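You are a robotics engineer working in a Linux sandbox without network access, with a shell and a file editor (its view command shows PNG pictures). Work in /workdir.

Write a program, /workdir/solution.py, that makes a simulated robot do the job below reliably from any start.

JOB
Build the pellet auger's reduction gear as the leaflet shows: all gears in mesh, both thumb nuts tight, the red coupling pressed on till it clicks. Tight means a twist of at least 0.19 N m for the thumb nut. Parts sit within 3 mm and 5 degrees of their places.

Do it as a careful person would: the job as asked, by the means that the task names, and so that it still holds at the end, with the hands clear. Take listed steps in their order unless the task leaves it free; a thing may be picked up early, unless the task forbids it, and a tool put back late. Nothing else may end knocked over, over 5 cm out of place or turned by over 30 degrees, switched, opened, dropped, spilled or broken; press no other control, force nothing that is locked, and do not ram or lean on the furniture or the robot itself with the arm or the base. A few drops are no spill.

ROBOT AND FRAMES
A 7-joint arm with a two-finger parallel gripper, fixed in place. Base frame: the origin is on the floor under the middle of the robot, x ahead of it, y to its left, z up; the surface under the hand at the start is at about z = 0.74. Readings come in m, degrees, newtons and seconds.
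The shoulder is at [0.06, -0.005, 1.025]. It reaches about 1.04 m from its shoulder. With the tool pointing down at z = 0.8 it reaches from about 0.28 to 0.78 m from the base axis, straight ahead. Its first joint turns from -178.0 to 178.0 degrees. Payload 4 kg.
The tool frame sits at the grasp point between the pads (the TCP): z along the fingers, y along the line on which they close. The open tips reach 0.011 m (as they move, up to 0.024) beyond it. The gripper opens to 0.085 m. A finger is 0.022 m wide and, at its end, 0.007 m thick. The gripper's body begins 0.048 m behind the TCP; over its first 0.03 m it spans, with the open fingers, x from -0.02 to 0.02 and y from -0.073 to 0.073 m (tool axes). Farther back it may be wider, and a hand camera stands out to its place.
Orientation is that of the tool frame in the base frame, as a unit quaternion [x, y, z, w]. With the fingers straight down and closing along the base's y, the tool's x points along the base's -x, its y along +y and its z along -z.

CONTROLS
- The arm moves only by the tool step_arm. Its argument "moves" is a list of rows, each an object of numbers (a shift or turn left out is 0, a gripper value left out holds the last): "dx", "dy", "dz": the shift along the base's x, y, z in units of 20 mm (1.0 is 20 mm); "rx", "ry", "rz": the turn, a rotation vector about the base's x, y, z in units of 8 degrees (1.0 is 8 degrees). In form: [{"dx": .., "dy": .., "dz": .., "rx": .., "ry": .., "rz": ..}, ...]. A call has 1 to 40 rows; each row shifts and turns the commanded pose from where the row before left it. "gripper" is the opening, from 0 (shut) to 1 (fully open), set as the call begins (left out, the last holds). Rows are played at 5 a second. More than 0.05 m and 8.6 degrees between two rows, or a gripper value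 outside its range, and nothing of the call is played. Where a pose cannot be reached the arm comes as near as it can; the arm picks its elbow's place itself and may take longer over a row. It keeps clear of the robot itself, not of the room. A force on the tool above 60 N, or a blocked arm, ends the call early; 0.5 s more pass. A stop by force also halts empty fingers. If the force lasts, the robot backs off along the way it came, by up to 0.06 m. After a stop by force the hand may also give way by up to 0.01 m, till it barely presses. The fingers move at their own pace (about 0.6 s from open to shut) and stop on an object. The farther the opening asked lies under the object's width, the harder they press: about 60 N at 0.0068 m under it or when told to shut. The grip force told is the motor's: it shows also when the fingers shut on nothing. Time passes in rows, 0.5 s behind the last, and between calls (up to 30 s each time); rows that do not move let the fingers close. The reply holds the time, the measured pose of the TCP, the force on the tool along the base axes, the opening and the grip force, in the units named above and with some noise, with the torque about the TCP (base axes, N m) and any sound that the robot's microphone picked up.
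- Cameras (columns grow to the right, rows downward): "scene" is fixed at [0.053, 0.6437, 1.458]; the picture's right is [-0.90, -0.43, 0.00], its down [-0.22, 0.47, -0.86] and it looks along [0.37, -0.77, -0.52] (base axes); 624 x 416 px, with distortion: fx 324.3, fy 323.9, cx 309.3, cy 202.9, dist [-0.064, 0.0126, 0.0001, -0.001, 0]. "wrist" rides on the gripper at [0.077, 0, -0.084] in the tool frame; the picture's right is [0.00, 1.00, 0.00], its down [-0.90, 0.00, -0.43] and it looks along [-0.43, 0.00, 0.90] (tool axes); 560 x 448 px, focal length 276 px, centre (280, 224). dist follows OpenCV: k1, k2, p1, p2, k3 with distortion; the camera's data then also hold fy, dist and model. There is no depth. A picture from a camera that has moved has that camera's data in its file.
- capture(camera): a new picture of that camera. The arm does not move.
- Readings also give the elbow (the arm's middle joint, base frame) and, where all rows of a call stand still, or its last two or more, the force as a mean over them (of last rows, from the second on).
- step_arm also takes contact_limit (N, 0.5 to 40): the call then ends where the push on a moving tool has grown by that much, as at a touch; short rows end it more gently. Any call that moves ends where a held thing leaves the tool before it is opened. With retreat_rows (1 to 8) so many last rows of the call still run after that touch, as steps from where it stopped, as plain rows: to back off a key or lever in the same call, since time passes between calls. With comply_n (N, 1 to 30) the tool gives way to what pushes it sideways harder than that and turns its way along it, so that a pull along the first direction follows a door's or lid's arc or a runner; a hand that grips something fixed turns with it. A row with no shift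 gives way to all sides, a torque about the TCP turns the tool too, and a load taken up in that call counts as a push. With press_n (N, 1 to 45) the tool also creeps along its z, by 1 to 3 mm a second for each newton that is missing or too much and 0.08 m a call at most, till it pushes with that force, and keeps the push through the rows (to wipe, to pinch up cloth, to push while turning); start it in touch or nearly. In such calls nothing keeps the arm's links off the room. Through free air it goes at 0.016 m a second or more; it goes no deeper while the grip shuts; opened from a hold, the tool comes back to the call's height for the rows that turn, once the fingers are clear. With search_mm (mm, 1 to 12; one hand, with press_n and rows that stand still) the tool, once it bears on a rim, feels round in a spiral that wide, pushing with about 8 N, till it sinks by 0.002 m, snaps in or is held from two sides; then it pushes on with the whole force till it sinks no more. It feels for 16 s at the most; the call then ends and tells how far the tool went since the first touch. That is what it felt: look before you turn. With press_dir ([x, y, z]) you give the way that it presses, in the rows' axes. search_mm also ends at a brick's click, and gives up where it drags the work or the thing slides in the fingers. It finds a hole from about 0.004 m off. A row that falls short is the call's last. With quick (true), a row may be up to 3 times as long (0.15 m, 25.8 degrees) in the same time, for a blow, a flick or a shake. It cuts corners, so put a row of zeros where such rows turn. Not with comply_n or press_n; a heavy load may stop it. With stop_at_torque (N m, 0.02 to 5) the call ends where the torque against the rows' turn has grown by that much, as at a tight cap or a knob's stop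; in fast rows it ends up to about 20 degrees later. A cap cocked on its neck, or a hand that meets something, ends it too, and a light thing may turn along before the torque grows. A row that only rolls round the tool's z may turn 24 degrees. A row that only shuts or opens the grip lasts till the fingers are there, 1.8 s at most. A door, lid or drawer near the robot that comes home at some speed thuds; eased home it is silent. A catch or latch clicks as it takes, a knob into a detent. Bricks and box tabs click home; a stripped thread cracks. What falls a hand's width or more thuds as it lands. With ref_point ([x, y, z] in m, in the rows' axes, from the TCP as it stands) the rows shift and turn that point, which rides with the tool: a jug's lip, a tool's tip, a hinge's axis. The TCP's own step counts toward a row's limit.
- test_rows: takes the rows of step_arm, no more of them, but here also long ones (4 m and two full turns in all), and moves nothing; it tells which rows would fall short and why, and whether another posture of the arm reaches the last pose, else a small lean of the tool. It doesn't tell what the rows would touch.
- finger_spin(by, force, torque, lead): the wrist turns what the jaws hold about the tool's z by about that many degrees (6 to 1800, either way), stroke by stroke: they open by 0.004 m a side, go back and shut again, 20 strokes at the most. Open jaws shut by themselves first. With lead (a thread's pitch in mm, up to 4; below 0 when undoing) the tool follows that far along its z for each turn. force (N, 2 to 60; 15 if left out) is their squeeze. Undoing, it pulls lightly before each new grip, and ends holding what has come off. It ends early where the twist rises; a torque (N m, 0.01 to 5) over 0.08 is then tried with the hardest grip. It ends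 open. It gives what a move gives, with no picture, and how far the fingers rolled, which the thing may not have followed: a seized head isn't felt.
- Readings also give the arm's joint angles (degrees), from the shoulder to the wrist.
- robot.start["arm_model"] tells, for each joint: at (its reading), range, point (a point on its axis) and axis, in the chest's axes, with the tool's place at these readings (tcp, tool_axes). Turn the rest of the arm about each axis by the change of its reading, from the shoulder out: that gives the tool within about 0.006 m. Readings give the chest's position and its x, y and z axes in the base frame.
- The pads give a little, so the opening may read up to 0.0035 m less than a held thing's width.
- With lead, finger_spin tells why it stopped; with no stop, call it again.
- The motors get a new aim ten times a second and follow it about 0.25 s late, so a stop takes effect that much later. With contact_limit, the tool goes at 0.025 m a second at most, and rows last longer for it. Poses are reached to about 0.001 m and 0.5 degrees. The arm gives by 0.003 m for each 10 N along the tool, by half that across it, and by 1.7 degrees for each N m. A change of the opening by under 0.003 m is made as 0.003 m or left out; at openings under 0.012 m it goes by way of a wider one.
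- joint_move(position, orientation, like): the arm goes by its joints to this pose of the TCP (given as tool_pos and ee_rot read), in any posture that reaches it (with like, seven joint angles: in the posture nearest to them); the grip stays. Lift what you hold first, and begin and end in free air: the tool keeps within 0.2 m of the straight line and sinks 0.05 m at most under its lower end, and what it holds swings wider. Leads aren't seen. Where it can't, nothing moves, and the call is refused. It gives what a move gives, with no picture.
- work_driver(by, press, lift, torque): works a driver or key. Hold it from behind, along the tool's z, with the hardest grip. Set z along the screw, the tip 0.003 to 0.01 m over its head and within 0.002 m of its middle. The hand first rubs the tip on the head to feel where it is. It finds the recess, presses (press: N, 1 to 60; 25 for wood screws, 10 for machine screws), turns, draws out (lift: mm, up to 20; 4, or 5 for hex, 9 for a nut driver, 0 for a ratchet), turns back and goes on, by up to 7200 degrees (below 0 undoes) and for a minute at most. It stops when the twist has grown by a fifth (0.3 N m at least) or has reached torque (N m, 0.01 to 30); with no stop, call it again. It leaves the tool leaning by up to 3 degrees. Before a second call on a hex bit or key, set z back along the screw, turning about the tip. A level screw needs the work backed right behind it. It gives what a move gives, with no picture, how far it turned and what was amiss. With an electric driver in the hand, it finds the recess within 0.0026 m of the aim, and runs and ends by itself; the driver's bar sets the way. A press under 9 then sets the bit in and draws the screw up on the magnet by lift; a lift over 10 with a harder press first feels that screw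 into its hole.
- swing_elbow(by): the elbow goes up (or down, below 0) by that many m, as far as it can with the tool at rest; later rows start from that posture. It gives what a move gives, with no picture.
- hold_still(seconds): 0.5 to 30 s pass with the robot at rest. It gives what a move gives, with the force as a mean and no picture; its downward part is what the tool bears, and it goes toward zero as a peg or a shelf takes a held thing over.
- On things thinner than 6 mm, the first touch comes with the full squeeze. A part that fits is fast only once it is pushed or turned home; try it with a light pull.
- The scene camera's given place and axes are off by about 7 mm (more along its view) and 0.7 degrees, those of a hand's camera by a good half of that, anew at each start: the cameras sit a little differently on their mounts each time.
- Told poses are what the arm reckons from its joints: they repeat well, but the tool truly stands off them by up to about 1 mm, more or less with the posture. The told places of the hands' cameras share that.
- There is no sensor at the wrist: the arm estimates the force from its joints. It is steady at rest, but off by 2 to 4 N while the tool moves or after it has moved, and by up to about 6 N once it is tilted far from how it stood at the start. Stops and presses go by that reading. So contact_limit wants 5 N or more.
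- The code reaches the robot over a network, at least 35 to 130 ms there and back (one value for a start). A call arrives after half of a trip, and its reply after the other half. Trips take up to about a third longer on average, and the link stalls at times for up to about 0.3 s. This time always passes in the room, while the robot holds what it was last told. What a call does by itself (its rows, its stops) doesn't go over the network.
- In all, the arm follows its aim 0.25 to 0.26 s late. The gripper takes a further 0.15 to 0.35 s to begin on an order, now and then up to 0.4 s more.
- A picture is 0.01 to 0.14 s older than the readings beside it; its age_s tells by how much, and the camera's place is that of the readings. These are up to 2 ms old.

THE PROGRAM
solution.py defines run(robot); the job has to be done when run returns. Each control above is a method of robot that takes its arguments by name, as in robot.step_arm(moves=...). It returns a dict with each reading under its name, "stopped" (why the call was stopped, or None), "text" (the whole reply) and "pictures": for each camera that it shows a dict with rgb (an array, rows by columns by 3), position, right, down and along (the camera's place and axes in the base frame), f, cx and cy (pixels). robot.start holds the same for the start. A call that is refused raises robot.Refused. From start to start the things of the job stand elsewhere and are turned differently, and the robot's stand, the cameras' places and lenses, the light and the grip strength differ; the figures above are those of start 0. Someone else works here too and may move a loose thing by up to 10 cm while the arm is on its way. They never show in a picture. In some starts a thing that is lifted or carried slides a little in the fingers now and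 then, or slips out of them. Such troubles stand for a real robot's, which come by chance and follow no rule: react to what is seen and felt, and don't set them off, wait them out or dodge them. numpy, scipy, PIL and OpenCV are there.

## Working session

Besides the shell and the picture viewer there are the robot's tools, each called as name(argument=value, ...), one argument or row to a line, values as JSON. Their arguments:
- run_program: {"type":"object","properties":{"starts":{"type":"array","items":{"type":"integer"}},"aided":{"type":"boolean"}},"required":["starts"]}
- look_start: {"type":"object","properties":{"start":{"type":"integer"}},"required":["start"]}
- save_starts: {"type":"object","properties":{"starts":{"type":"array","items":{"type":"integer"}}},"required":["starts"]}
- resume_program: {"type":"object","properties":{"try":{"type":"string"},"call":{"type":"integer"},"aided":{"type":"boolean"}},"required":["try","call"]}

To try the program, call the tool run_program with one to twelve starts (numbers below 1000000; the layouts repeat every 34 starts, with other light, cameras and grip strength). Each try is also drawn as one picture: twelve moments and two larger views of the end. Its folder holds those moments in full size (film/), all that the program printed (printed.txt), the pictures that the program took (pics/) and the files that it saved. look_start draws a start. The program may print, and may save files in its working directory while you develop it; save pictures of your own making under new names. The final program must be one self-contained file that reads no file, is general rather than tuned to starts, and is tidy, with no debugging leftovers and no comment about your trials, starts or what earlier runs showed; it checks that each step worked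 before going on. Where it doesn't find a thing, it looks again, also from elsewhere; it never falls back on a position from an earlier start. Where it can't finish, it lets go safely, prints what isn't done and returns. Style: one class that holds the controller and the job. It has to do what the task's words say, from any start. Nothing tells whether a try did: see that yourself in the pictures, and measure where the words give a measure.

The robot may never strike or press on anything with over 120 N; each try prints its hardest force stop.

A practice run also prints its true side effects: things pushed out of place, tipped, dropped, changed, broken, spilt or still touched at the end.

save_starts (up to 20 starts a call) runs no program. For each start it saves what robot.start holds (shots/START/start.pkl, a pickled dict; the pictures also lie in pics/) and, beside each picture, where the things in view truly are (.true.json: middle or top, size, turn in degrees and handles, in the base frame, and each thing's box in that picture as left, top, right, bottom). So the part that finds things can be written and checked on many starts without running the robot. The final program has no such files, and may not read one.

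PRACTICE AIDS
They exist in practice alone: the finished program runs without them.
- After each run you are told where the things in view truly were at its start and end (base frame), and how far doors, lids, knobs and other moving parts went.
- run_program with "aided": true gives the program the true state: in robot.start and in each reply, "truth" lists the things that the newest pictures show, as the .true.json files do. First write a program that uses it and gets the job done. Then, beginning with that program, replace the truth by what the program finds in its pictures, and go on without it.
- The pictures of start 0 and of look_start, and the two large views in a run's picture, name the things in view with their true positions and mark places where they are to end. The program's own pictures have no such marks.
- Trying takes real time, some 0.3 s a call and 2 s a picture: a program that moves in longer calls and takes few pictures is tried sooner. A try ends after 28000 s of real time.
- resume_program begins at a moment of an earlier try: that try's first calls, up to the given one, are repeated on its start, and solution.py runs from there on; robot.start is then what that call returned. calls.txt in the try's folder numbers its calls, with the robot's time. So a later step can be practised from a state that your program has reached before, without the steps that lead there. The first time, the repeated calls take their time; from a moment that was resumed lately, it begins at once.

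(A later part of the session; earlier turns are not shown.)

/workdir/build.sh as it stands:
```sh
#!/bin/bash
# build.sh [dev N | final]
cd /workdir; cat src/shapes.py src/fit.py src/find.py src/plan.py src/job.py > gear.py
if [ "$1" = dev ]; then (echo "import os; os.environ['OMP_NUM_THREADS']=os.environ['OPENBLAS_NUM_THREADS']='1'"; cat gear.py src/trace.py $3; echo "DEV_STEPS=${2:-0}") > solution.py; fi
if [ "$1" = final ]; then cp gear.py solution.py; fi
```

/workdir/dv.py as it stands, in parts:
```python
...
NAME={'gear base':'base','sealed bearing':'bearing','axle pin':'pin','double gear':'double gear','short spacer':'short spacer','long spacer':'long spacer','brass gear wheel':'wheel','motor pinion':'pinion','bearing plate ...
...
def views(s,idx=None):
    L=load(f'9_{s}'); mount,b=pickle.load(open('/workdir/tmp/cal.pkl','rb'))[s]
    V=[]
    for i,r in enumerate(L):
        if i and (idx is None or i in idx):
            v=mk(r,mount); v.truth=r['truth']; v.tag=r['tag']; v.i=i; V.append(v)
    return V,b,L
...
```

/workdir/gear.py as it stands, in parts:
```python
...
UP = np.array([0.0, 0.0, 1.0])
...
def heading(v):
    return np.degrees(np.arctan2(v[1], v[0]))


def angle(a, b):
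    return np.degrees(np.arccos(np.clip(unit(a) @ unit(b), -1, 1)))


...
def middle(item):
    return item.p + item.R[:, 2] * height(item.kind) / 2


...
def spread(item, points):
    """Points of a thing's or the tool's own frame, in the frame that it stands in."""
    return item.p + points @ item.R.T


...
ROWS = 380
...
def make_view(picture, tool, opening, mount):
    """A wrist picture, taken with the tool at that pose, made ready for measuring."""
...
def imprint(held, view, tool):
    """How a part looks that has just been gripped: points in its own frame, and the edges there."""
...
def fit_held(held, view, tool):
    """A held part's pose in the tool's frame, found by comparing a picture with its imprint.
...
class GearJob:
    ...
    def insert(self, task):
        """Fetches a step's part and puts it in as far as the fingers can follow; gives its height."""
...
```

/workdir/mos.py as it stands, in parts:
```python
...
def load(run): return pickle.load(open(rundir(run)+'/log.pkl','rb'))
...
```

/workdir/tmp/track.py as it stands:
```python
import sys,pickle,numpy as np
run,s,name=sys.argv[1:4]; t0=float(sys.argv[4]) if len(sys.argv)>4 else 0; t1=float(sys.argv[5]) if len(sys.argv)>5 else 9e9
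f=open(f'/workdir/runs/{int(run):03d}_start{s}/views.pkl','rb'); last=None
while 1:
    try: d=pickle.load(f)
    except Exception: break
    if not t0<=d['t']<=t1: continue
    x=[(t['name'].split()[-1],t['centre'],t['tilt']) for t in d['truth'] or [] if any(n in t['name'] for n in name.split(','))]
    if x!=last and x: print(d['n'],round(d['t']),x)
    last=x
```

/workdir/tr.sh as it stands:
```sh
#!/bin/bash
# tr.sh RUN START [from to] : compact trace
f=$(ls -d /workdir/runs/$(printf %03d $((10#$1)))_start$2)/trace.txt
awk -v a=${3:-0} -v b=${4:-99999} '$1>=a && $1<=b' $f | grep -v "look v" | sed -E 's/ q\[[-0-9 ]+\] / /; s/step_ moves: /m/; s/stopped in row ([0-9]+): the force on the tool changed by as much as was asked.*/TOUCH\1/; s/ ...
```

```bash
cd /workdir && python3 tmp/track.py 29 78 'nut' 700 | cut -c1-150| tail -22; for d in runs/029_start*; do echo $d; grep -h finge $d/trace.txt | grep -v slipped | sed -E 's/ by: 900, force: 15, torque: 0.28, lead: 1.25//; s/q\[[^]]*\]//; s/F\[[^]]*\]//; s/p\[[^]]*\]//' | cut -c1-170; done 2>&1 | grep -v "did not close" | head -130
```

```text
169 886 [('nut', [0.13, 0.488, 0.751], 50), ('nut', [0.774, -0.06, 0.748], 0)]
187 1010 [('nut', [0.13, 0.488, 0.751], 50)]
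193 1132 [('nut', [0.13, 0.488, 0.751], 50), ('nut', [0.774, -0.06, 0.748], 0)]
198 1148 [('nut', [0.131, 0.487, 0.751], 50), ('nut', [0.774, -0.06, 0.748], 0)]
199 1151 [('nut', [0.131, 0.487, 0.796], 50), ('nut', [0.774, -0.06, 0.748], 0)]
200 1156 [('nut', [0.235, 0.54, 0.784], 3), ('nut', [0.774, -0.06, 0.748], 0)]
201 1166 [('nut', [0.235, 0.541, 0.76], 0)]
202 1169 [('nut', [0.235, 0.541, 0.76], 0), ('nut', [0.774, -0.06, 0.748], 0)]
204 1174 [('nut', [0.235, 0.541, 0.76], 0)]
205 1177 [('nut', [0.235, 0.541, 0.76], 0), ('nut', [0.774, -0.06, 0.748], 0)]
206 1182 [('nut', [0.236, 0.54, 0.761], 0), ('nut', [0.774, -0.06, 0.748], 0)]
207 1185 [('nut', [0.236, 0.54, 0.806], 0), ('nut', [0.774, -0.06, 0.748], 0)]
208 1190 [('nut', [0.6, 0.235, 0.849], 1), ('nut', [0.774, -0.06, 0.748], 0)]
209 1192 [('nut', [0.601, 0.236, 0.835], 0), ('nut', [0.774, -0.06, 0.748], 0)]
210 2114 [('nut', [0.214, -0.409, 0.013], 90)]
211 2117 [('nut', [0.214, -0.409, 0.013], 90), ('nut', [0.774, -0.06, 0.748], 0)]
216 2130 [('nut', [0.214, -0.409, 0.013], 90)]
217 2135 [('nut', [0.214, -0.409, 0.013], 90), ('nut', [0.774, -0.06, 0.748], 0)]
220 2146 [('nut', [0.214, -0.409, 0.013], 90), ('nut', [0.774, -0.06, 0.749], 1)]
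221 2149 [('nut', [0.214, -0.409, 0.013], 90), ('nut', [0.775, -0.06, 0.793], 1)]
222 2154 [('nut', [0.214, -0.409, 0.013], 90), ('nut', [0.601, 0.235, 0.849], 0)]
223 2155 [('nut', [0.214, -0.409, 0.013], 90), ('nut', [0.599, 0.235, 0.834], 1)]
runs/029_start101
1212.8    .819 finge   w0.0378  fingers rolled: 900.0 | strokes: 6
1275.7    .823 finge   w0.0378  fingers rolled: 770.0 | strokes: 5
1331.6    .827 finge   w0.0378  fingers rolled: 475.0 | strokes: 5 | stopped: the twist at the wrist rose to the torque asked for
1346.3    .831 finge   w0.0378  fingers rolled: 1.0 | strokes: 2 | stopped: the twist at the wrist rose to the torque asked for
1468.8    .879 finge   w0.0374  fingers rolled: 890.0 | strokes: 6
1544.2    .883 finge   w0.0374  fingers rolled: 900.0 | strokes: 6
1596.2    .887 finge   w0.0378  fingers rolled: 373.0 | strokes: 5 | stopped: the twist at the wrist rose to the torque asked for
1610.6    .891 finge   w0.0378  fingers rolled: 1.0 | strokes: 2 | stopped: the twist at the wrist rose to the torque asked for
runs/029_start105
1165.9    .766 finge   w0.0378  fingers rolled: 900.0 | strokes: 6
1227.9    .770 finge   w0.0381  fingers rolled: 730.0 | strokes: 5
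1293.5    .774 finge   w0.0381  fingers rolled: 540.0 | strokes: 6 | stopped: the twist at the wrist rose to the torque asked for
1307.6    .778 finge   w0.0381  fingers rolled: 1.0 | strokes: 2 | stopped: the twist at the wrist rose to the torque asked for
1408.0    .810 finge   w0.0381  fingers rolled: 900.0 | strokes: 6
1483.1    .814 finge   w0.0381  fingers rolled: 900.0 | strokes: 6
1535.0    .818 finge   w0.0381  fingers rolled: 373.0 | strokes: 5 | stopped: the twist at the wrist rose to the torque asked for
1549.9    .822 finge   w0.0381  fingers rolled: 1.0 | strokes: 2 | stopped: the twist at the wrist rose to the torque asked for
runs/029_start107
1014.0    .679 finge   w0.0384  fingers rolled: 900.0 | strokes: 6
1076.3    .683 finge   w0.0384  fingers rolled: 740.0 | strokes: 5
1141.0    .687 finge   w0.0387  fingers rolled: 541.0 | strokes: 6 | stopped: the twist at the wrist rose to the torque asked for
1155.7    .691 finge   w0.0381  fingers rolled: 1.0 | strokes: 2 | stopped: the twist at the wrist rose to the torque asked for
1254.9    .719 finge   w0.0378  fingers rolled: 890.0 | strokes: 6
1330.3    .723 finge   w0.0381  fingers rolled: 900.0 | strokes: 6
1382.4    .727 finge   w0.0381  fingers rolled: 373.0 | strokes: 5 | stopped: the twist at the wrist rose to the torque asked for
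1396.9    .731 finge   w0.0381  fingers rolled: 1.0 | strokes: 2 | stopped: the twist at the wrist rose to the torque asked for
runs/029_start41
1040.0    .684 finge   w0.0376  fingers rolled: 900.0 | strokes: 6
1115.6    .688 finge   w0.038  fingers rolled: 900.0 | strokes: 6
1158.9    .692 finge   w0.038  fingers rolled: 332.0 | strokes: 4 | stopped: the twist at the wrist rose to the torque asked for
1173.3    .696 finge   w0.038  fingers rolled: 2.0 | strokes: 2 | stopped: the twist at the wrist rose to the torque asked for
1278.5    .728 finge   w0.038  fingers rolled: 900.0 | strokes: 6
1340.5    .732 finge   w0.038  fingers rolled: 730.0 | strokes: 5
1397.8    .736 finge   w0.038  fingers rolled: 502.0 | strokes: 5 | stopped: the twist at the wrist rose to the torque asked for
1412.7    .740 finge   w0.038  fingers rolled: 1.0 | strokes: 2 | stopped: the twist at the wrist rose to the torque asked for
runs/029_start68
 979.2    .654 finge   w0.0384  fingers rolled: 900.0 | strokes: 6
1041.5    .658 finge   w0.0384  fingers rolled: 750.0 | strokes: 5
1098.0    .662 finge   w0.0381  fingers rolled: 502.0 | strokes: 5 | stopped: the twist at the wrist rose to the torque asked for
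1112.7    .666 finge   w0.0384  fingers rolled: 1.0 | strokes: 2 | stopped: the twist at the wrist rose to the torque asked for
1286.3    .744 finge   w0.0376  fingers rolled: 900.0 | strokes: 6
1361.5    .748 finge   w0.0381  fingers rolled: 900.0 | strokes: 6
1403.9    .752 finge   w0.0381  fingers rolled: 352.0 | strokes: 4 | stopped: the twist at the wrist rose to the torque asked for
1418.0    .756 finge   w0.0381  fingers rolled: 1.0 | strokes: 2 | stopped: the twist at the wrist rose to the torque asked for
runs/029_start70
 983.5    .661 finge   w0.0381  fingers rolled: 900.0 | strokes: 6
1046.0    .665 finge   w0.0384  fingers rolled: 740.0 | strokes: 5
1102.6    .669 finge   w0.0381  fingers rolled: 501.0 | strokes: 5 | stopped: the twist at the wrist rose to the torque asked for
1117.3    .673 finge   w0.0381  fingers rolled: 0.0 | strokes: 2 | stopped: the twist at the wrist rose to the torque asked for
1218.8    .701 finge   w0.0375  fingers rolled: 900.0 | strokes: 6
1293.5    .705 finge   w0.0381  fingers rolled: 900.0 | strokes: 6
1336.4    .709 finge   w0.0381  fingers rolled: 352.0 | strokes: 4 | stopped: the twist at the wrist rose to the torque asked for
1351.6    .713 finge   w0.0381  fingers rolled: 1.0 | strokes: 2 | stopped: the twist at the wrist rose to the torque asked for
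runs/029_start78
1272.7    .797 finge   w0.014  fingers rolled: 596.0 | strokes: 7
1351.7    .801 finge   w0.014  fingers rolled: 760.0 | strokes: 7
1405.2    .805 finge   w0.014  fingers rolled: 304.0 | strokes: 6 | stopped: it turns too hard, or the strokes slip, at about 0.24 N m
1482.2    .809 finge   w0.014  fingers rolled: 648.0 | strokes: 7
1548.2    .813 finge   w0.014  fingers rolled: 750.0 | strokes: 5
1623.1    .817 finge   w0.014  fingers rolled: 440.0 | strokes: 8
1663.6    .821 finge   w0.014  fingers rolled: 124.0 | strokes: 5 | stopped: it turns too hard, or the strokes slip, at about 0.25 N m
1728.5    .825 finge   w0.014  fingers rolled: 401.0 | strokes: 8 | stopped: it turns too hard, or the strokes slip, at about 0.24 N m
1795.3    .829 finge   w0.014  fingers rolled: 410.0 | strokes: 6 | stopped: it turns too hard, or the strokes slip, at about 0.24 N m
1851.5    .833 finge   w0.014  fingers rolled: 360.0 | strokes: 6 | stopped: it turns too hard, or the strokes slip, at about 0.23 N m
1926.9    .837 finge   w0.014  fingers rolled: 691.0 | strokes: 7
1989.6    .841 finge   w0.014  fingers rolled: 540.0 | strokes: 6
2057.9    .845 finge   w0.014  fingers rolled: 720.0 | strokes: 5
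2108.5    .849 finge   w0.014  fingers rolled: 180.0 | strokes: 5 | stopped: the twist at the wrist rose to the torque asked for
2224.4    .891 finge   w0.0385  fingers rolled: 880.0 | strokes: 6
2286.7    .895 finge   w0.0385  fingers rolled: 720.0 | strokes: 5
    self.call('finger_spin', by=900, force=15, torque=NUT_TORQUE, lead=1.25)
runs/029_start79
1172.1    .772 finge   w0.0376  fingers rolled: 900.0 | strokes: 6
1248.4    .776 finge   w0.038  fingers rolled: 900.0 | strokes: 6
1291.2    .780 finge   w0.038  fingers rolled: 351.0 | strokes: 4 | stopped: the twist at the wrist rose to the torque asked for
1306.1    .784 finge   w0.038  fingers rolled: 1.0 | strokes: 2 | stopped: the twist at the wrist rose to the torque asked for
1414.0    .814 finge   w0.0384  fingers rolled: 900.0 | strokes: 6
1475.9    .818 finge   w0.0384  fingers rolled: 750.0 | strokes: 5
1532.3    .822 finge   w0.038  fingers rolled: 508.0 | strokes: 5 | stopped: the twist at the wrist rose to the torque asked for
1547.2    .826 finge   w0.038  fingers rolled: 1.0 | strokes: 2 | stopped: the twist at the wrist rose to the torque asked for
runs/029_start82
 961.7    .658 finge   w0.0384  fingers rolled: 900.0 | strokes: 6
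1023.5    .662 finge   w0.0384  fingers rolled: 760.0 | strokes: 5
1079.0    .666 finge   w0.0388  fingers rolled: 501.0 | strokes: 5 | stopped: the twist at the wrist rose to the torque asked for
1093.1    .670 finge   w0.038  fingers rolled: 0.0 | strokes: 2 | stopped: the twist at the wrist rose to the torque asked for
1194.0    .698 finge   w0.0376  fingers rolled: 900.0 | strokes: 6
1268.9    .702 finge   w0.038  fingers rolled: 900.0 | strokes: 6
1320.6    .706 finge   w0.038  fingers rolled: 372.0 | strokes: 5 | stopped: the twist at the wrist rose to the torque asked for
1335.3    .710 finge   w0.038  fingers rolled: 1.0 | strokes: 2 | stopped: the twist at the wrist rose to the torque asked for
runs/029_start84
1023.1    .645 finge   w0.0381  fingers rolled: 900.0 | strokes: 6
1098.2    .649 finge   w0.0381  fingers rolled: 900.0 | strokes: 6
1141.6    .653 finge   w0.0381  fingers rolled: 341.0 | strokes: 4 | stopped: the twist at the wrist rose to the torque asked for
1156.2    .657 finge   w0.0381  fingers rolled: 1.0 | strokes: 2 | stopped: the twist at the wrist rose to the torque asked for
1257.2    .685 finge   w0.0381  fingers rolled: 900.0 | strokes: 6
1319.6    .689 finge   w0.0381  fingers rolled: 740.0 | strokes: 5
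1376.0    .693 finge   w0.0381  fingers rolled: 502.0 | strokes: 5 | stopped: the twist at the wrist rose to the torque asked for
1391.0    .697 finge   w0.0381  fingers rolled: 1.0 | strokes: 2 | stopped: the twist at the wrist rose to the torque asked for
runs/029_start89
 965.9    .640 finge   w0.0384  fingers rolled: 900.0 | strokes: 6
1041.5    .644 finge   w0.0384  fingers rolled: 900.0 | strokes: 6
1094.4    .648 finge   w0.0392  fingers rolled: 391.0 | strokes: 5 | stopped: the twist at the wrist rose to the torque asked for
1108.9    .652 finge   w0.038  fingers rolled: 0.0 | strokes: 2 | stopped: the twist at the wrist rose to the torque asked for
1246.2    .713 finge   w0.0384  fingers rolled: 880.0 | strokes: 6
1320.8    .717 finge   w0.0384  fingers rolled: 900.0 | strokes: 6
1372.3    .721 finge   w0.0388  fingers rolled: 373.0 | strokes: 5 | stopped: the twist at the wrist rose to the torque asked for
1386.3    .725 finge   w0.038  fingers rolled: 0.0 | strokes: 2 | stopped: the twist at the wrist rose to the torque asked for
runs/029_start92
1048.2    .660 finge   w0.038  fingers rolled: 900.0 | strokes: 6
1124.1    .664 finge   w0.038  fingers rolled: 900.0 | strokes: 6
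1177.1    .668 finge   w0.038  fingers rolled: 370.0 | strokes: 5 | stopped: the twist at the wrist rose to the torque asked for
1191.3    .672 finge   w0.038  fingers rolled: 1.0 | strokes: 2 | stopped: the twist at the wrist rose to the torque asked for
1292.0    .700 finge   w0.038  fingers rolled: 900.0 | strokes: 6
1354.4    .704 finge   w0.038  fingers rolled: 740.0 | strokes: 5
1410.7    .708 finge   w0.038  fingers rolled: 502.0 | strokes: 5 | stopped: the twist at the wrist rose to the torque asked for
1425.6    .712 finge   w0.038  fingers rolled: 1.0 | strokes: 2 | stopped: the twist at the wrist rose to the torque asked for
```

```bash
cd /workdir && cat dv.py; ls tmp/*.py; du -sh runs; df -h /workdir | tail -1; free -m
```

```text
from gear import *
from mos import load,mosaic,rundir
import time,pickle
np.set_printoptions(precision=2,suppress=True,linewidth=170)
NAME={'gear base':'base','sealed bearing':'bearing','axle pin':'pin','double gear':'double gear','short spacer':'short spacer','long spacer':'long spacer','brass gear wheel':'wheel','motor pinion':'pinion','bearing plate':'plate','thumb nut':'nut','drive coupling':'coupling','parts board':'board'}
STARTS=(0,3,5,9,12,16,21,24,28,33)
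def draw(view,items,sc=2,crop=None,col=(0,255,255)):
    im=cv2.resize(view.rgb,None,fx=sc,fy=sc,interpolation=cv2.INTER_CUBIC)
    for it in items:
        for p in pieces_of(it):
            rows=outline(p.kind,(view.eye-p.p)@p.R,1.5); u,v,z=project(view,p.p+rows[:,:3]@p.R.T)
            for a,b in zip((u+.5)*sc-.5,(v+.5)*sc-.5):
                if 0<=a<im.shape[1]-1 and 0<=b<im.shape[0]-1: im[int(b):int(b)+2,int(a):int(a)+2]=col
    if crop is not None:
        P,h=crop; u,v,z=project(view,P); H=int(h*sc); im=cv2.copyMakeBorder(im,H,H,H,H,0); u=int(np.clip(u,0,559)*sc); v=int(np.clip(v,0,ROWS-1)*sc); im=im[v:v+2*H,u:u+2*H].copy()
    return im
def tool_of(r): return Record(p=np.array(r['tool_pos']),R=Rotation.from_quat(r['ee_rot']).as_matrix())
def mk(r,mount):
    v=make_view(r['pictures']['wrist'],tool_of(r),r['gripper_width'],mount); v.tool=tool_of(r); return v
def near_views(V,p,n=5): return sorted([v for v in V if in_sight(v,p)],key=lambda v:np.linalg.norm(v.eye-p))[:n]
def views(s,idx=None):
    L=load(f'9_{s}'); mount,b=pickle.load(open('/workdir/tmp/cal.pkl','rb'))[s]
    V=[]
    for i,r in enumerate(L):
        if i and (idx is None or i in idx):
            v=mk(r,mount); v.truth=r['truth']; v.tag=r['tag']; v.i=i; V.append(v)
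    return V,b,L
def ortho(V,org,R,w,h,res,mode='best'):
    x,y=np.meshgrid(np.arange(-w/2,w/2,res),np.arange(h/2,-h/2,-res)); P=org+x[...,None]*R[:,0]+y[...,None]*R[:,1]
    out=np.zeros(P.shape,np.uint8); best=np.full(x.shape,-1.)
    for v in V:
        u,w_,z=project(v,P); im=cv2.remap(v.rgb,u.astype('f4'),w_.astype('f4'),cv2.INTER_CUBIC)
        q=np.where(in_sight(v,P),unit(v.eye-P)[...,2],-1); m=q>best; out[m]=im[m]; best[m]=q[m]
    return out
def runviews(run,start,idx=None):
    """views of a job run, by number; each with .state, .tool, .truth"""
    f=open(f'/workdir/runs/{run:03d}_start{start}/views.pkl','rb'); V={}
    while True:
        try: d=pickle.load(f)
        except Exception: break
        if idx is None or d['n'] in idx:
            v=make_view(d['picture'],d['tool'],d['opening'],d['state']['mount']); v.__dict__.update(n=d['n'],t=d['t'],tool=d['tool'],opening=d['opening'],state=d['state'],truth=d['truth']); V[d['n']]=v
    return V
def sheet(ims,cols,path='/workdir/tmp/a.png',labels=None):
    h=max(i.shape[0] for i in ims); w=max(i.shape[1] for i in ims); rows=-(-len(ims)//cols); out=np.zeros((rows*h,cols*w,3),np.uint8)
    for k,i in enumerate(ims):
        i=i.copy()
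        if labels: cv2.putText(i,str(labels[k]),(3,14),0,.5,(255,255,0),1)
        out[k//cols*h:k//cols*h+i.shape[0],k%cols*w:k%cols*w+i.shape[1]]=i
    cv2.imwrite(path,out[...,::-1])
tmp/b44.py
tmp/c1.py
tmp/e1.py
tmp/gp.py
tmp/h2.py
tmp/h3.py
tmp/h4.py
tmp/held.py
tmp/hook1.py
tmp/m.py
tmp/m42.py
tmp/odd.py
tmp/p1.py
tmp/p2.py
tmp/pf.py
tmp/s1.py
tmp/s2.py
tmp/s3.py
tmp/t1.py
tmp/t2.py
tmp/t3.py
tmp/t4.py
tmp/t5.py
tmp/tone.py
tmp/track.py
tmp/z.py
tmp/zb.py
13G	runs
/dev/vda        252G   15G   67G  18% /
               total        used        free      shared  buff/cache   available
Mem:            3984         385        3492          13         361        3599
Swap:              0           0           0
```

```bash
cd /workdir && cat tmp/held.py; echo ----; cat tmp/h4.py; ls runs | sed 's/_start.*//' | uniq -c | tail -8; ls -la tmp/*.pkl | grep -v sv_
```

```text
import sys; sys.path.insert(0,'/workdir')
from dv import *
# collects held views of aided runs into tmp/held.pkl
import os
out=pickle.load(open('tmp/held.pkl','rb')) if os.path.exists('tmp/held.pkl') else {}
run=int(sys.argv[1])
for s in map(int,sys.argv[2].split(',')):
    f=open(f'/workdir/runs/{run:03d}_start{s}/views.pkl','rb'); seq=[]; prev=None; nplate=0
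    while True:
        try: d=pickle.load(f)
        except Exception: break
        h=d['state']['held']
        if not h: prev=None; continue
        if prev is None:
            nplate+=h.kind=='plate'
            if nplate>3 and h.kind=='plate': break
            seq.append([]); prev=h
        m=spread(d['tool'],middle(h)); T=[np.array(t['centre']) for t in d['truth'] or [] if NAME.get(t['name'])==h.kind]
        T=[t for t in T if np.linalg.norm(t-m)<.03]
        d['true']=(T[0]-d['tool'].p)@d['tool'].R if T else None
        d['picture']['rgb']=d['picture']['rgb'][:ROWS].copy(); seq[-1].append(d)
    out[run,s]=seq
    for q in seq:
        h=q[0]['state']['held']; print(s,q[0]['n'],h.kind[:7],'a%.0f'%heading(-h.R[[2,0],2]),' '.join('-' if d['true'] is None else '(%.1f %.1f %.1f)'%tuple((d['true']-middle(h))*1e3) for d in q[:4]))
pickle.dump(out,open('tmp/held.pkl','wb'))
----
import sys; sys.path.insert(0,'/workdir')
from dv import *
H=pickle.load(open('tmp/held.pkl','rb')); ims=[]
for k,seq in H.items():
    for q in seq:
        if (k[1],q[0]['n']) in ((7,37),(9,63),(3,89)):
            h=q[0]['state']['held']
            for i,d in enumerate(q[:3]):
                v=make_view(d['picture'],d['tool'],d['opening'],d['state']['mount'])
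                c=carried(d['tool'],h)
                ims.append(draw(v,[],3,(middle(c),60)))
            if len(q)<3: ims.append(ims[-1]*0)
sheet(ims,3)
      2 022
      6 023
      7 024
     12 025
     12 026
      1 027
      1 028
     12 029
-rw-r--r-- 1 agent agent  56337223 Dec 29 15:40 tmp/X.pkl
-rw-r--r-- 1 agent agent      5802 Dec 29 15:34 tmp/boards.pkl
-rw-r--r-- 1 agent agent      4261 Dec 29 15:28 tmp/cal.pkl
-rw-r--r-- 1 agent agent 202265777 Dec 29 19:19 tmp/held.pkl
-rw-r--r-- 1 agent agent     99298 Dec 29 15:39 tmp/items.pkl
-rw-r--r-- 1 agent agent  93931232 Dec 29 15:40 tmp/pix.pkl
```

```bash
cd /workdir && cat > tmp/hc.py <<'E'
"""collect carries of aided runs into tmp/carry/RUN_START.pkl"""
import sys,os,glob; sys.path.insert(0,'/workdir')
from dv import *
os.makedirs('/workdir/tmp/carry',exist_ok=True)
for d0 in sorted(sum((glob.glob(f'/workdir/runs/{int(r):03d}_start*') for r in sys.argv[1:]),[])):
    run,s=os.path.basename(d0).split('_start'); f=open(d0+'/views.pkl','rb'); seq=[]; prev=None
    while True:
        try: d=pickle.load(f)
        except Exception: break
        h=d['state']['held']
        if not h: prev=None; continue
        if prev is None or not hasattr(h,'imprint'): seq.append([]); prev=h
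        m=spread(d['tool'],middle(h)); T=[t for t in d['truth'] or [] if NAME.get(t['name'])==h.kind and np.linalg.norm(np.array(t['centre'])-m)<.03]
        T.sort(key=lambda t:np.linalg.norm(np.array(t['centre'])-m))
        d['true']=(np.array(T[0]['centre'])-d['tool'].p)@d['tool'].R if T else None; d['tilt']=T[0]['tilt'] if T else None
        d['picture']={**d['picture'],'rgb':d['picture']['rgb'][:ROWS].copy()}; d['held']=Record(**{k:v for k,v in vars(h).items() if k!='imprint'}); d['mount']=d['state']['mount']; d['done']=d['state']['done']; d['base']=d['state']['base']; del d['state'],d['truth']; seq[-1].append(d)
    pickle.dump(seq,open(f'/workdir/tmp/carry/{int(run)}_{s}.pkl','wb'))
E
cat > tmp/he.py <<'E'
"""evaluate fit_held on collected carries"""
import sys,os,glob; sys.path.insert(0,'/workdir')
os.environ['OMP_NUM_THREADS']=os.environ['OPENBLAS_NUM_THREADS']='1'
from dv import *
import gear
cv2.setNumThreads(1)
if os.environ.get('ALT'): exec(open(os.environ['ALT']).read())
def one(f):
    out=[]
    for q in pickle.load(open(f,'rb')):
        if len(q)<2 or q[0]['true'] is None: continue
        if os.environ.get('KIND') and q[0]['held'].kind not in os.environ['KIND'].split(','): continue
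        V=[make_view(d['picture'],d['tool'],d['opening'],d['mount']) for d in q]
        h0=h=Record(**vars(q[0]['held'])); h.imprint=imprint(h,V[0],q[0]['tool'])
        for i,(d,v) in enumerate(zip(q,V)):
            if not i: continue
            h=fit_held(h,v,d['tool'])
            if d['true'] is None: continue
            out.append((os.path.basename(f)[:-4],d['n'],i,h.kind,heading(-h0.R[[2,0],2]),(d['true']-q[0]['true'])*1e3,(middle(h)-middle(h0))*1e3,h.match,d['tilt'],angle(d['tool'].R@h.R[:,2],UP),(q[0]['true']-middle(h0))*1e3))
    return out
if __name__=='__main__':
    from multiprocessing import Pool
    np.set_printoptions(precision=1)
    with Pool(2) as p: R=sum(p.map(one,sorted(glob.glob('/workdir/tmp/carry/*.pkl'))),[])
    pickle.dump(R,open('/workdir/tmp/he.pkl','wb'))
    bad=0
    for r in R:
        e=(r[6]-r[5])[[0,2]]
        if abs(e[0])>1.8 or abs(e[1])>3 or abs(r[5][0])>2 or abs(r[5][2])>3:
            b=abs(e[0])>1.8 or abs(e[1])>3; bad+=b
            print('BAD' if b else 'ok ',r[0],'v%d'%r[1],r[2],r[3],'a%.0f'%r[4],'true',r[5],'est',r[6][[0,2]],'m%.2f'%r[7],'tilt',r[8],'%.0f'%r[9])
    print(len(R),'bad',bad)
E
export OMP_NUM_THREADS=1; ./build.sh; time python3 tmp/hc.py 25 26 29; du -sh tmp/carry; time timeout 500 python3 tmp/he.py > tmp/he.txt; wc -l tmp/he.txt; head -150 tmp/he.txt
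```

```text
1.2G	tmp/carry
45 tmp/he.txt
ok  25_40 v54 2 plate a20 true [ 0.1 -0.1  4.1] est [0.5 2.1] m0.29 tilt 4 3
ok  25_40 v55 3 plate a20 true [ 0.2 -0.6  3.9] est [0.5 2.1] m0.29 tilt 1 0
BAD 26_36 v45 2 pin a-0 true [ 0.4  0.2 -0.7] est [-0. 13.] m0.43 tilt 1 0
BAD 26_36 v46 3 pin a-0 true [ 0.4  0.2 -0.7] est [-0.  9.] m0.40 tilt 1 0
ok  26_36 v109 2 wheel a-0 true [0.4 0.5 6.7] est [-0.  8.] m0.19 tilt 0 0
ok  26_36 v110 3 wheel a-0 true [0.2 0.6 7.3] est [-0.  8.] m0.21 tilt 0 0
BAD 26_54 v49 3 pin a-0 true [ 0.  -0.4  0.2] est [0. 8.] m0.41 tilt 0 0
BAD 26_54 v104 3 short spacer a-0 true [-0.4 -0.1 -0.1] est [ 0. 12.] m0.32 tilt 2 0
BAD 26_55 v45 2 pin a-0 true [-0.5 -0.3  0.4] est [-0. 12.] m0.49 tilt 1 0
BAD 26_55 v46 3 pin a-0 true [-0.3 -0.5  0.9] est [-0. 12.] m0.37 tilt 1 0
BAD 26_55 v74 3 short spacer a-30 true [-0.5 -0.3  1. ] est [ 1.2 -2.2] m0.58 tilt 0 0
BAD 26_67 v44 1 pin a-0 true [0.  0.2 0.7] est [0.  4.5] m0.46 tilt 0 0
BAD 26_67 v125 2 wheel a-0 true [ 0.9 -1.3 -0.5] est [-1.4  2. ] m0.20 tilt 1 0
BAD 26_67 v184 2 short spacer a20 true [-1.5  0.8 -2.3] est [ 3.4 13.6] m0.29 tilt 17 0
BAD 26_67 v185 3 short spacer a20 true [-2.3 -0.1 -2.1] est [ 3.4 13.6] m0.35 tilt 17 0
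BAD 26_71 v221 2 bearing a-50 true [ 0.6 -0.6  0.8] est [-1.6 -1.1] m0.31 tilt 14 15
BAD 26_73 v37 2 pin a-0 true [-0.4  1.3  1.2] est [ 0. 13.] m0.31 tilt 1 0
BAD 26_73 v38 3 pin a-0 true [-0.4  1.2  1.1] est [ 0. 13.] m0.23 tilt 1 0
ok  26_76 v36 1 pin a-0 true [-0.4 -0.  18.6] est [-0.1 18. ] m0.72 tilt 0 0
ok  26_76 v37 2 pin a-0 true [-0.3  0.1 18.4] est [-0.1 18. ] m0.64 tilt 0 0
ok  26_76 v38 3 pin a-0 true [-0.   0.1 18.7] est [-0.1 18. ] m0.66 tilt 0 0
BAD 29_101 v55 2 bearing a40 true [ 0.2  0.3 -0.7] est [-1.7  2.1] m0.59 tilt 14 15
BAD 29_101 v77 2 short spacer a40 true [ 1.   0.7 -0.1] est [-1.  -1.1] m0.47 tilt 1 0
BAD 29_101 v78 3 short spacer a40 true [1.1 0.1 0.8] est [-1.  -1.1] m0.54 tilt 0 0
BAD 29_68 v54 3 bearing a-0 true [-0.1  0.  -0.4] est [-0.   4.5] m0.31 tilt 0 0
BAD 29_70 v135 2 pinion a-60 true [-0.2 -0.9  0.4] est [ 2.2 -1.3] m0.55 tilt 1 0
BAD 29_78 v47 2 pin a-0 true [-0.1  0.2 -0.6] est [ 0. 14.] m0.41 tilt 1 0
BAD 29_78 v48 3 pin a-0 true [-0.2  0.5 -0.4] est [-6. 14.] m0.49 tilt 0 0
BAD 29_79 v38 3 pin a-0 true [-0.2 -0.8  0.3] est [-0.  4.] m0.50 tilt 1 0
BAD 29_79 v140 2 double gear a-0 true [-4.6 -0.   0.2] est [ 0.  -5.5] m0.23 tilt 1 0
BAD 29_79 v141 3 double gear a-0 true [-4.7  0.1  0.3] est [ 0.  -5.5] m0.25 tilt 2 0
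BAD 29_79 v142 4 double gear a-0 true [-4.9  0.3  0.1] est [ 0.  -5.5] m0.19 tilt 1 0
BAD 29_79 v143 5 double gear a-0 true [-5.1  0.5 -0.1] est [ 0.  -5.5] m0.21 tilt 1 0
BAD 29_79 v144 6 double gear a-0 true [-4.2  0.3  0.2] est [ 0.  -5.5] m0.19 tilt 1 0
BAD 29_79 v145 7 double gear a-0 true [-4.4  0.8 -0.1] est [ 0.  -5.5] m0.16 tilt 1 0
BAD 29_79 v146 8 double gear a-0 true [-4.6  0.2 -0.1] est [ 0.  -5.5] m0.17 tilt 1 0
BAD 29_82 v75 2 wheel a-20 true [1.5 0.7 0. ] est [-0.5  1.4] m0.70 tilt 0 0
BAD 29_84 v122 2 long spacer a-50 true [0.3 0.  0.1] est [ 3.4 -2.9] m0.21 tilt 180 0
BAD 29_84 v123 3 long spacer a-50 true [-0.4  0.3 -0.6] est [ 3.4 -2.9] m0.16 tilt 180 0
BAD 29_89 v75 2 short spacer a-30 true [-0.8 -1.3  0.5] est [ 2.  -3.5] m0.65 tilt 0 0
BAD 29_89 v76 3 short spacer a-30 true [-0.7 -0.6  0.9] est [ 2.  -3.5] m0.63 tilt 0 0
BAD 29_89 v209 2 coupling a-140 true [ 0.5 -0.7  0.8] est [ 2.7 -2.3] m0.56 tilt 90 90
BAD 29_89 v217 2 coupling a40 true [1.9 1.5 0.2] est [-1.2  1. ] m0.72 tilt 15 15
BAD 29_92 v45 2 pin a-0 true [-0.3  0.3 -0.5] est [0. 7.] m0.25 tilt 1 0
1312 bad 37
real	0m9.529s
user	0m1.389s
sys	0m2.311s

real	0m37.836s
user	1m9.103s
sys	0m1.796s
```

```bash
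cd /workdir && for s in 105 79 107 68; do echo == $s; grep -n '!!\|attempt.* [1-9]$\|above 60\|force on the tool went\|blocked' runs/029_start$s/trace.txt | cut -c1-220; done; grep -h "stopped" runs/029_start*/trace.txt | sed -E 's/.*stopped/stopped/; s/[0-9]+/N/g' | cut -c1-110 | sort | uniq -c | sort -rn
```

```text
== 105
311: 354.8  !! the bearing does not go in
312: 354.8 attempt <bearing 57.5 11> 1
== 79
508: 482.5   !! the double gear slipped from the fingers
509: 482.5 attempt <double gear -19.2 16> 1
590: 541.3   !! the fingers did not close on the short spacer
591: 541.3 attempt <short spacer -19.2 43> 1
723: 682.8  !! the double gear does not go in
724: 682.8 attempt <double gear 19.2 29> 1
1127:1010.8    !! the bearing slipped from the fingers
1128:1010.8 attempt <bearing 57.5 62> 1
== 107
== 68
709: 623.2   !! the pinion slipped from the fingers
710: 623.2 attempt <pinion 57.5 11.5> 1
940: 811.1    !! the bearing slipped from the fingers
941: 811.1 attempt <bearing 57.5 62> 1
    318 stopped in row N: the force on the tool changed by as much as was asked; the commanded pose now lies on the ro
     45 stopped: the twist at the wrist rose to the torque asked for
     15 stopped in row N: it sank and bears again, or is held from two sides; the commanded pose is now the measured o
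     10 stopped in row N: the held thing left the tool; the commanded pose is now the measured one
      5 stopped: it turns too hard, or the strokes slip, at about N.N N m
      2 stopped in row N: the force on the tool passed its limit at N N (the readings are from after the stop); the co
```

```bash
cd /workdir && W=200 ./tr.sh 29 105 262 420 | grep -v "^ *[0-9.]* *\.[0-9]* m2 p" | cut -c1-190; python3 tmp/track.py 29 105 bearing 270 400 | cut -c1-250
```

```text
 262.6   .162 m15, g: 1 p[.2706 .1975 .8601] e[-0. .3 .4] .3 F[-1.2 -1.4 -1.7] w.0851 
 265.8   .164 m13, g: 1 p[.1718 .2645 .8601] e[.3 -.4 .4] .5 F[-1.2 -1.2 -.5] w.0851 
 265.8   find_parts [bearing] -> [<bearing [.2322 .2477 .7407] t0 m.71 q2.26>]
 265.8   study <bearing [.2322 .2477 .7407] t0 m.71 q2.26>
 265.8   study -> <bearing [.2322 .2477 .74] t0 m.71 q2.26>
 265.8  inspect -> <bearing [.2322 .2477 .74] t0 m.71 q2.26>
 265.8  plan  -> <plan c1.79 skew0 tilt0 held[-0. 0. 26.6] w26 lift2.5 q[133. -0. 15. 4.] goal[.402 .4588 .751] gt0 q[77. 0. 51. 28.]>
 265.8  pick <bearing [.2322 .2477 .74] t0 m.71 q2.26>
 269.4   .166 m9, g: .42 p[.2324 .2471 .7964] e[.2 -.6 -.2] .2 F[-.6 -2.6 -1.4] w.0352 
 270.2   .168 m1 p[.2315 .2469 .7919] e[-.4 -.4 -.7] .2 F[-.4 -3.2 -.7] w.0352 
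 271.9   .169 m6, cl: 8 p[.2322 .2475 .7674] e[.3 .2 .8] .3 F[-1.4 -.8 -.9] w.0352 
 274.0   .171 m1, g: .0 p[.232 .2473 .766] F[-1.5 -1. -.6] w.0256 
 275.6   .173 m5 p[.2325 .2472 .7866] e[.5 -.1 .3] .1 L20.7 F[-1.8 -1. -1.2] w.0256 
 276.7   .174 m3 p[.232 .2468 .8114] e[-.1 -.5 0.] .4 L45.5 F[-1. -1.1 -1.4] w.0256 
 276.7   fit_held v61 -> <held bearing [-.1 0. 25.9] a-.0 m.83>
 276.7  line_up 
 280.6   .176 m16 p[.4022 .4588 .804] e[.2 -.1 .1] .4 L38.1 F[0. -.7 -.3] w.0256 
 280.6   fit_held v62 -> <held bearing [-.1 0. 25.9] a-.0 m.70>
 280.6   check_base [v62] -> True <base [.4373 .4113 .74] t0 y126.5 m.71>
 282.1   .178 m4 p[.4025 .4573 .7887] e[-.6 -.3 -.2] .3 L22.8 F[-1.2 -1.4 -.6] w.0256 
 282.1   fit_held v63 -> <held bearing [-.1 0. 24.4] a-.0 m.66>
 282.1   check_base [v63] -> True <base [.4371 .411 .74] t0 y126.5 m.71>
 283.3   .180 m3 p[.4026 .4573 .7832] e[-.3 -0. -.2] .3 L18.8 F[-1.6 -1.2 .1] w.0256 
 283.3  lower 
 284.8   .181 m3, cl: 6 p[.4024 .4579 .7808] e[-.4 .6 4.3] .0 L16.4 F[-2.2 -.7 .4] w.0256 TOUCH3
 301.9   .182 m8, press_n: 9, search_mm: 2 p[.4026 .4584 .7798] L15.4 F[-4.7 -.5 7.4] w.0253 the tool went since the first touch: [.0002, .0004, -.0009]
 303.1   .183 m5, cl: 6 p[.4026 .4584 .7798] e[0. 0. 10.] .1 L15.4 F[-3.4 -1.1 .3] w.0253 TOUCH3
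 303.1  lower -> False
 304.3  .184 m3 p[.4043 .458 .792] e[1.7 -.4 -.4] .0 L27.6 F[-1.3 -.9 -1.4] w.0253 
 304.3  line_up 
 306.2   .185 m7 p[.403 .4569 .8027] e[.1 -.4 .3] .4 L38.3 F[-.9 -1.3 -1.4] w.0253 
 306.2   fit_held v64 -> <held bearing [-.1 0. 25.9] a-.0 m.65>
 306.2   check_base [v64] -> True <base [.437 .4111 .74] t0 y126.2 m.65>
 307.7   .187 m4 p[.4035 .4581 .7886] e[.4 .6 -.3] .1 L22.7 F[-.9 -1.6 -1.] w.0253 
 307.7   fit_held v65 -> <held bearing [-.1 0. 24.4] a-.0 m.71>
 307.7   check_base [v65] -> True <base [.4371 .411 .74] t0 y126.5 m.71>
 308.9   .189 m3 p[.4032 .457 .7836] e[.3 -.2 .2] .3 L19.2 F[-1. -.9 -.7] w.0253 
 308.9  lower 
 310.0   .190 m3, cl: 6 p[.4026 .4581 .7798] e[-.4 .9 3.6] .1 L15.4 F[-2.4 -1. 4.6] w.0253 
 326.8   .191 m8, press_n: 9, search_mm: 2 p[.4027 .4582 .7798] L15.4 F[-4.2 -1.7 7.2] w.0253 the tool went since the first touch: [.0001, .0002, .0]
 327.9   .192 m5, cl: 6 p[.4027 .4583 .7798] e[0. .1 10.] .2 L15.4 F[-3.2 .5 .3] w.0253 TOUCH3
 327.9  lower -> False
 329.2  .193 m3 p[.4055 .4572 .7921] e[2.8 -1.1 -.3] .6 L27.7 F[-1.6 .5 -1.4] w.0253 
 329.2  line_up 
 331.2   .194 m7 p[.4025 .4578 .8025] e[-.4 .6 .1] .2 L38.1 F[-.7 -.5 -.6] w.0253 
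 331.2   fit_held v66 -> <held bearing [-.1 0. 24.4] a-.0 m.69>
 331.2   check_base [v66] -> True <base [.4371 .4111 .74] t0 y126.4 m.69>
 332.6   .196 m4 p[.4031 .4574 .7875] e[.1 -0. .1] .1 L23.1 F[-.1 .4 -.7] w.0253 
 332.6   fit_held v67 -> <held bearing [-.1 0. 24.4] a-.0 m.71>
 332.6   check_base [v67] -> True <base [.4367 .4108 .74] t0 y126.2 m.63>
 333.9   .198 m3 p[.4031 .4574 .7836] e[.3 .1 .2] .3 L19.2 F[-.6 .6 -.6] w.0253 
 333.9  lower 
 335.4   .199 m3, cl: 6 p[.4025 .458 .7801] e[-.4 .7 3.9] .2 L15.7 F[-.9 .8 .6] w.0253 TOUCH3
 352.5   .200 m8, press_n: 9, search_mm: 2 p[.4025 .4582 .7799] L15.5 F[-4.5 -.2 7.5] w.0253 the tool went since the first touch: [.0, .0002, -.0002]
 353.7   .201 m5, cl: 6 p[.4025 .4582 .7799] e[0. 0. 10.] .2 L15.5 F[-.9 -.1 -.5] w.0253 TOUCH3
 353.7  lower -> False
 354.8  .202 m3 p[.4028 .4579 .7924] e[.3 -.3 0.] .2 L28.0 F[-1.2 -1.4 -.8] w.0253 
 354.8  !! the bearing does not go in
 354.8 attempt <bearing 57.5 11> 1
 354.8  free_hand 
 355.9   .203 m3 p[.4025 .4585 .7923] F[-1.2 -1.4 -.9] w.0253 
 357.7   .204 m6 p[.4025 .4586 .822] e[-.1 .4 -.4] .0 L57.6 F[-1.3 -.6 -1.4] w.0253 
 357.7   set_down <bearing [.3 .408 .74] t0>
 360.2    .205 m9 p[.3002 .4083 .7894] e[.2 .3 0.] .0 L25.0 F[-.9 -1.1 -1.] w.0253 
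 360.2    fit_held v68 -> <held bearing [-.1 0. 25.9] a-.0 m.69>
 363.1    .208 m8, cl: 5 p[.3007 .4083 .7658] e[.7 .3 7.9] .0 L-.1 F[-.6 -.8 -.4] w.0253 TOUCH7
 364.3    .209 m1, g: .39 p[.3007 .4083 .7657] F[-.5 -.7 -.7] w.0339 
 365.6    .210 m4 p[.301 .4085 .7863] e[.3 .2 .5] .0 F[-1.2 -1. -.3] w.0339 
 365.6   set_down -> <bearing [.3007 .4083 .7399] t0>
 365.6  free_hand -> False
 365.6  unwind 
 367.9   .211 m8 p[.2999 .4078 1.] e[-.9 -.6 .4] .0 F[-1.8 -.4 -.4] w.0339 
 370.8   .212 joint  p[.3281 .3568 1.0247] F[-.5 -.8 -.7] w.0339 
 370.8  search_near [.4027 .4579 .7724]
 370.8   unwind 
 371.5    .213 m1 p[.3279 .3568 1.0249] e[-.2 0. .2] .0 F[-.3 -.8 -.7] w.0339 
 372.3    .214 joint  p[.3279 .3568 1.0249] F[-.3 -.7 -.6] w.0339 
 375.2   .215 m9, g: 1 p[.452 .3216 .9601] e[.4 -.6 .3] .2 F[-1.4 -.2 -.6] w.0851 
 375.2   unwind 
 378.0    .218 joint  p[.4059 .2831 1.0253] F[-.6 0. -.6] w.0851 
 380.7   .219 m11, g: 1 p[.4523 .4577 .9589] e[-.4 -.5 -.9] .2 F[-.9 -1.2 -.4] w.0851 
 383.1   .221 m9, g: 1 p[.3228 .4175 .9595] e[-.2 .1 -.3] .2 F[-2.3 -.6 -.2] w.0851 
 385.5   .223 m9, g: 1 p[.3241 .5532 .9592] e[-0. -.2 -.6] .2 F[-1.6 -1.4 -1.] w.0851 
 385.5   check_base [v69,v70,v71,v72] -> True <base [.437 .4116 .74] t0 y126.4 m.74>
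 385.5   find_parts [] -> []
 385.5  loose [<plate [.3366 .2447 .74] t0 y136.3 m.75>,<wheel [0. .5933 .7411] t0 m.79 q2.23>,<double gear [.2617 .7409 .7399] t0 m.76 q1.98>,<double gear [.671 -.0356 .7402] t0 m.75 q1.80>
 385.5  inspect <bearing [.3007 .4083 .7399] t0>
 388.6   .225 m11, g: 1 p[.239 .4206 .859] e[.2 -.6 .1] .4 F[-.8 -.9 -.7] w.0851 
 391.2   .227 m10, g: 1 p[.3427 .3609 .8587] e[.2 .1 -.2] .3 F[-1.1 -1.1 -.9] w.0851 
 391.2   find_parts [bearing] -> [<bearing [.3012 .4081 .7406] t0 m.73 q2.39>]
 391.2   study <bearing [.3012 .4081 .7406] t0 m.73 q2.39>
 391.2   study -> <bearing [.3012 .4081 .74] t0 m.73 q2.39>
 391.2  inspect -> <bearing [.3012 .4081 .74] t0 m.73 q2.39>
 391.2  plan  -> <plan c1.85 skew0 tilt0 held[-0. -0. 26.6] w26 lift2.5 q[100. -0. 37. 0.] goal[.4029 .4579 .751] gt0 q[77. 0. 51. 58.]>
 391.2  pick <bearing [.3012 .4081 .74] t0 m.73 q2.39>
 394.2   .229 m7, g: .42 p[.3009 .4082 .7962] e[-.3 .1 -.4] .2 F[-.6 -1.1 -.8] w.0352 
 395.0   .231 m1 p[.3008 .408 .7925] e[-.2 0. -.1] .4 F[-.6 -.9 0.] w.0352 
 396.8   .232 m6, cl: 8 p[.3005 .4077 .7663] e[-.5 -.3 -.3] .3 F[.1 -.1 -.3] w.0352 
 399.0   .234 m1, g: .0 p[.3014 .4079 .7671] F[-.2 -1. -.1] w.0253 
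 400.6   .236 m5 p[.3012 .4081 .7872] e[-0. .2 .3] .0 L20.0 F[-.6 -1.5 -.5] w.0253 
 401.8   .237 m3 p[.3017 .4079 .8118] e[.5 -.1 -.2] .0 L44.6 F[-1. -1.5 -.9] w.0253 
 401.8   fit_held v77 -> <held bearing [-.2 0. 27.2] a-.0 m.81>
 401.8  line_up 
 404.8   .239 m12 p[.4029 .4582 .8048] e[.1 .1 -.4] .5 L37.6 F[-1.3 -.5 -1.8] w.0253 
 404.8   fit_held v78 -> <held bearing [-.2 0. 25.7] a-.0 m.62>
 404.8   check_base [v78] -> True <base [.4375 .4112 .74] t0 y126.4 m.73>
 406.3   .241 m4 p[.4029 .458 .7886] e[-.3 .3 -.1] .2 L22.9 F[-.9 .2 -.6] w.0253 
 406.3   fit_held v79 -> <held bearing [-.2 0. 25.7] a-.0 m.61>
 406.3   check_base [v79] -> True <base [.4369 .411 .74] t0 y126.2 m.70>
 407.5   .243 m3 p[.4023 .458 .7846] e[-.6 .4 -.1] .2 L18.9 F[-.6 .3 -.4] w.0253 
 407.5  lower 
 408.9   .244 m3, cl: 6 p[.4026 .4579 .7817] e[-.1 .2 4.] .2 L16.0 F[-.9 .3 .1] w.0253 TOUCH3
60 274 [('bearing', [0.345, 0.15, 0.744], 0), ('bearing', [0.471, 0.366, 0.755], 0), ('bearing', [0.233, 0.247, 0.744], 0), ('plate', [0.336, 0.245, 0.745], 0)]
61 277 [('bearing', [0.345, 0.15, 0.744], 0), ('bearing', [0.471, 0.366, 0.755], 0), ('bearing', [0.232, 0.247, 0.79], 0), ('plate', [0.336, 0.245, 0.745], 0)]
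62 281 [('bearing', [0.345, 0.15, 0.744], 0), ('bearing', [0.471, 0.366, 0.755], 0), ('bearing', [0.403, 0.459, 0.782], 0), ('plate', [0.336, 0.245, 0.745], 0)]
63 282 [('bearing', [0.345, 0.15, 0.744], 0), ('bearing', [0.471, 0.366, 0.755], 0), ('bearing', [0.403, 0.457, 0.767], 0), ('plate', [0.336, 0.245, 0.745], 0)]
64 306 [('bearing', [0.345, 0.15, 0.744], 0), ('bearing', [0.471, 0.366, 0.755], 1), ('bearing', [0.403, 0.457, 0.781], 0), ('plate', [0.336, 0.245, 0.745], 0)]
65 308 [('bearing', [0.345, 0.15, 0.744], 0), ('bearing', [0.471, 0.366, 0.755], 1), ('bearing', [0.404, 0.458, 0.767], 0), ('plate', [0.336, 0.245, 0.745], 0)]
66 331 [('bearing', [0.345, 0.15, 0.744], 0), ('bearing', [0.471, 0.366, 0.755], 1), ('bearing', [0.403, 0.458, 0.781], 0), ('plate', [0.336, 0.245, 0.745], 0)]
67 333 [('bearing', [0.345, 0.15, 0.744], 0), ('bearing', [0.471, 0.366, 0.755], 1), ('bearing', [0.403, 0.458, 0.766], 0), ('plate', [0.336, 0.245, 0.745], 0)]
68 360 [('bearing', [0.345, 0.15, 0.744], 0), ('bearing', [0.471, 0.366, 0.755], 1), ('bearing', [0.301, 0.408, 0.768], 0), ('plate', [0.336, 0.245, 0.745], 0)]
69 375 [('bearing', [0.345, 0.15, 0.744], 0), ('bearing', [0.471, 0.366, 0.755], 1), ('bearing', [0.301, 0.408, 0.744], 0), ('plate', [0.336, 0.245, 0.745], 0)]
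72 386 [('bearing', [0.345, 0.15, 0.744], 0), ('bearing', [0.149, 0.695, 0.752], 46), ('bearing', [0.471, 0.366, 0.755], 1), ('bearing', [0.301, 0.408, 0.744], 0), ('plate', [0.336, 0.245, 0.745], 0)]
73 389 [('bearing', [0.345, 0.15, 0.744], 0), ('bearing', [0.471, 0.366, 0.755], 1), ('bearing', [0.301, 0.408, 0.744], 0), ('plate', [0.336, 0.245, 0.745], 0)]
76 399 [('bearing', [0.345, 0.15, 0.744], 0), ('bearing', [0.471, 0.366, 0.755], 1), ('bearing', [0.302, 0.408, 0.744], 0), ('plate', [0.336, 0.245, 0.745], 0)]
```

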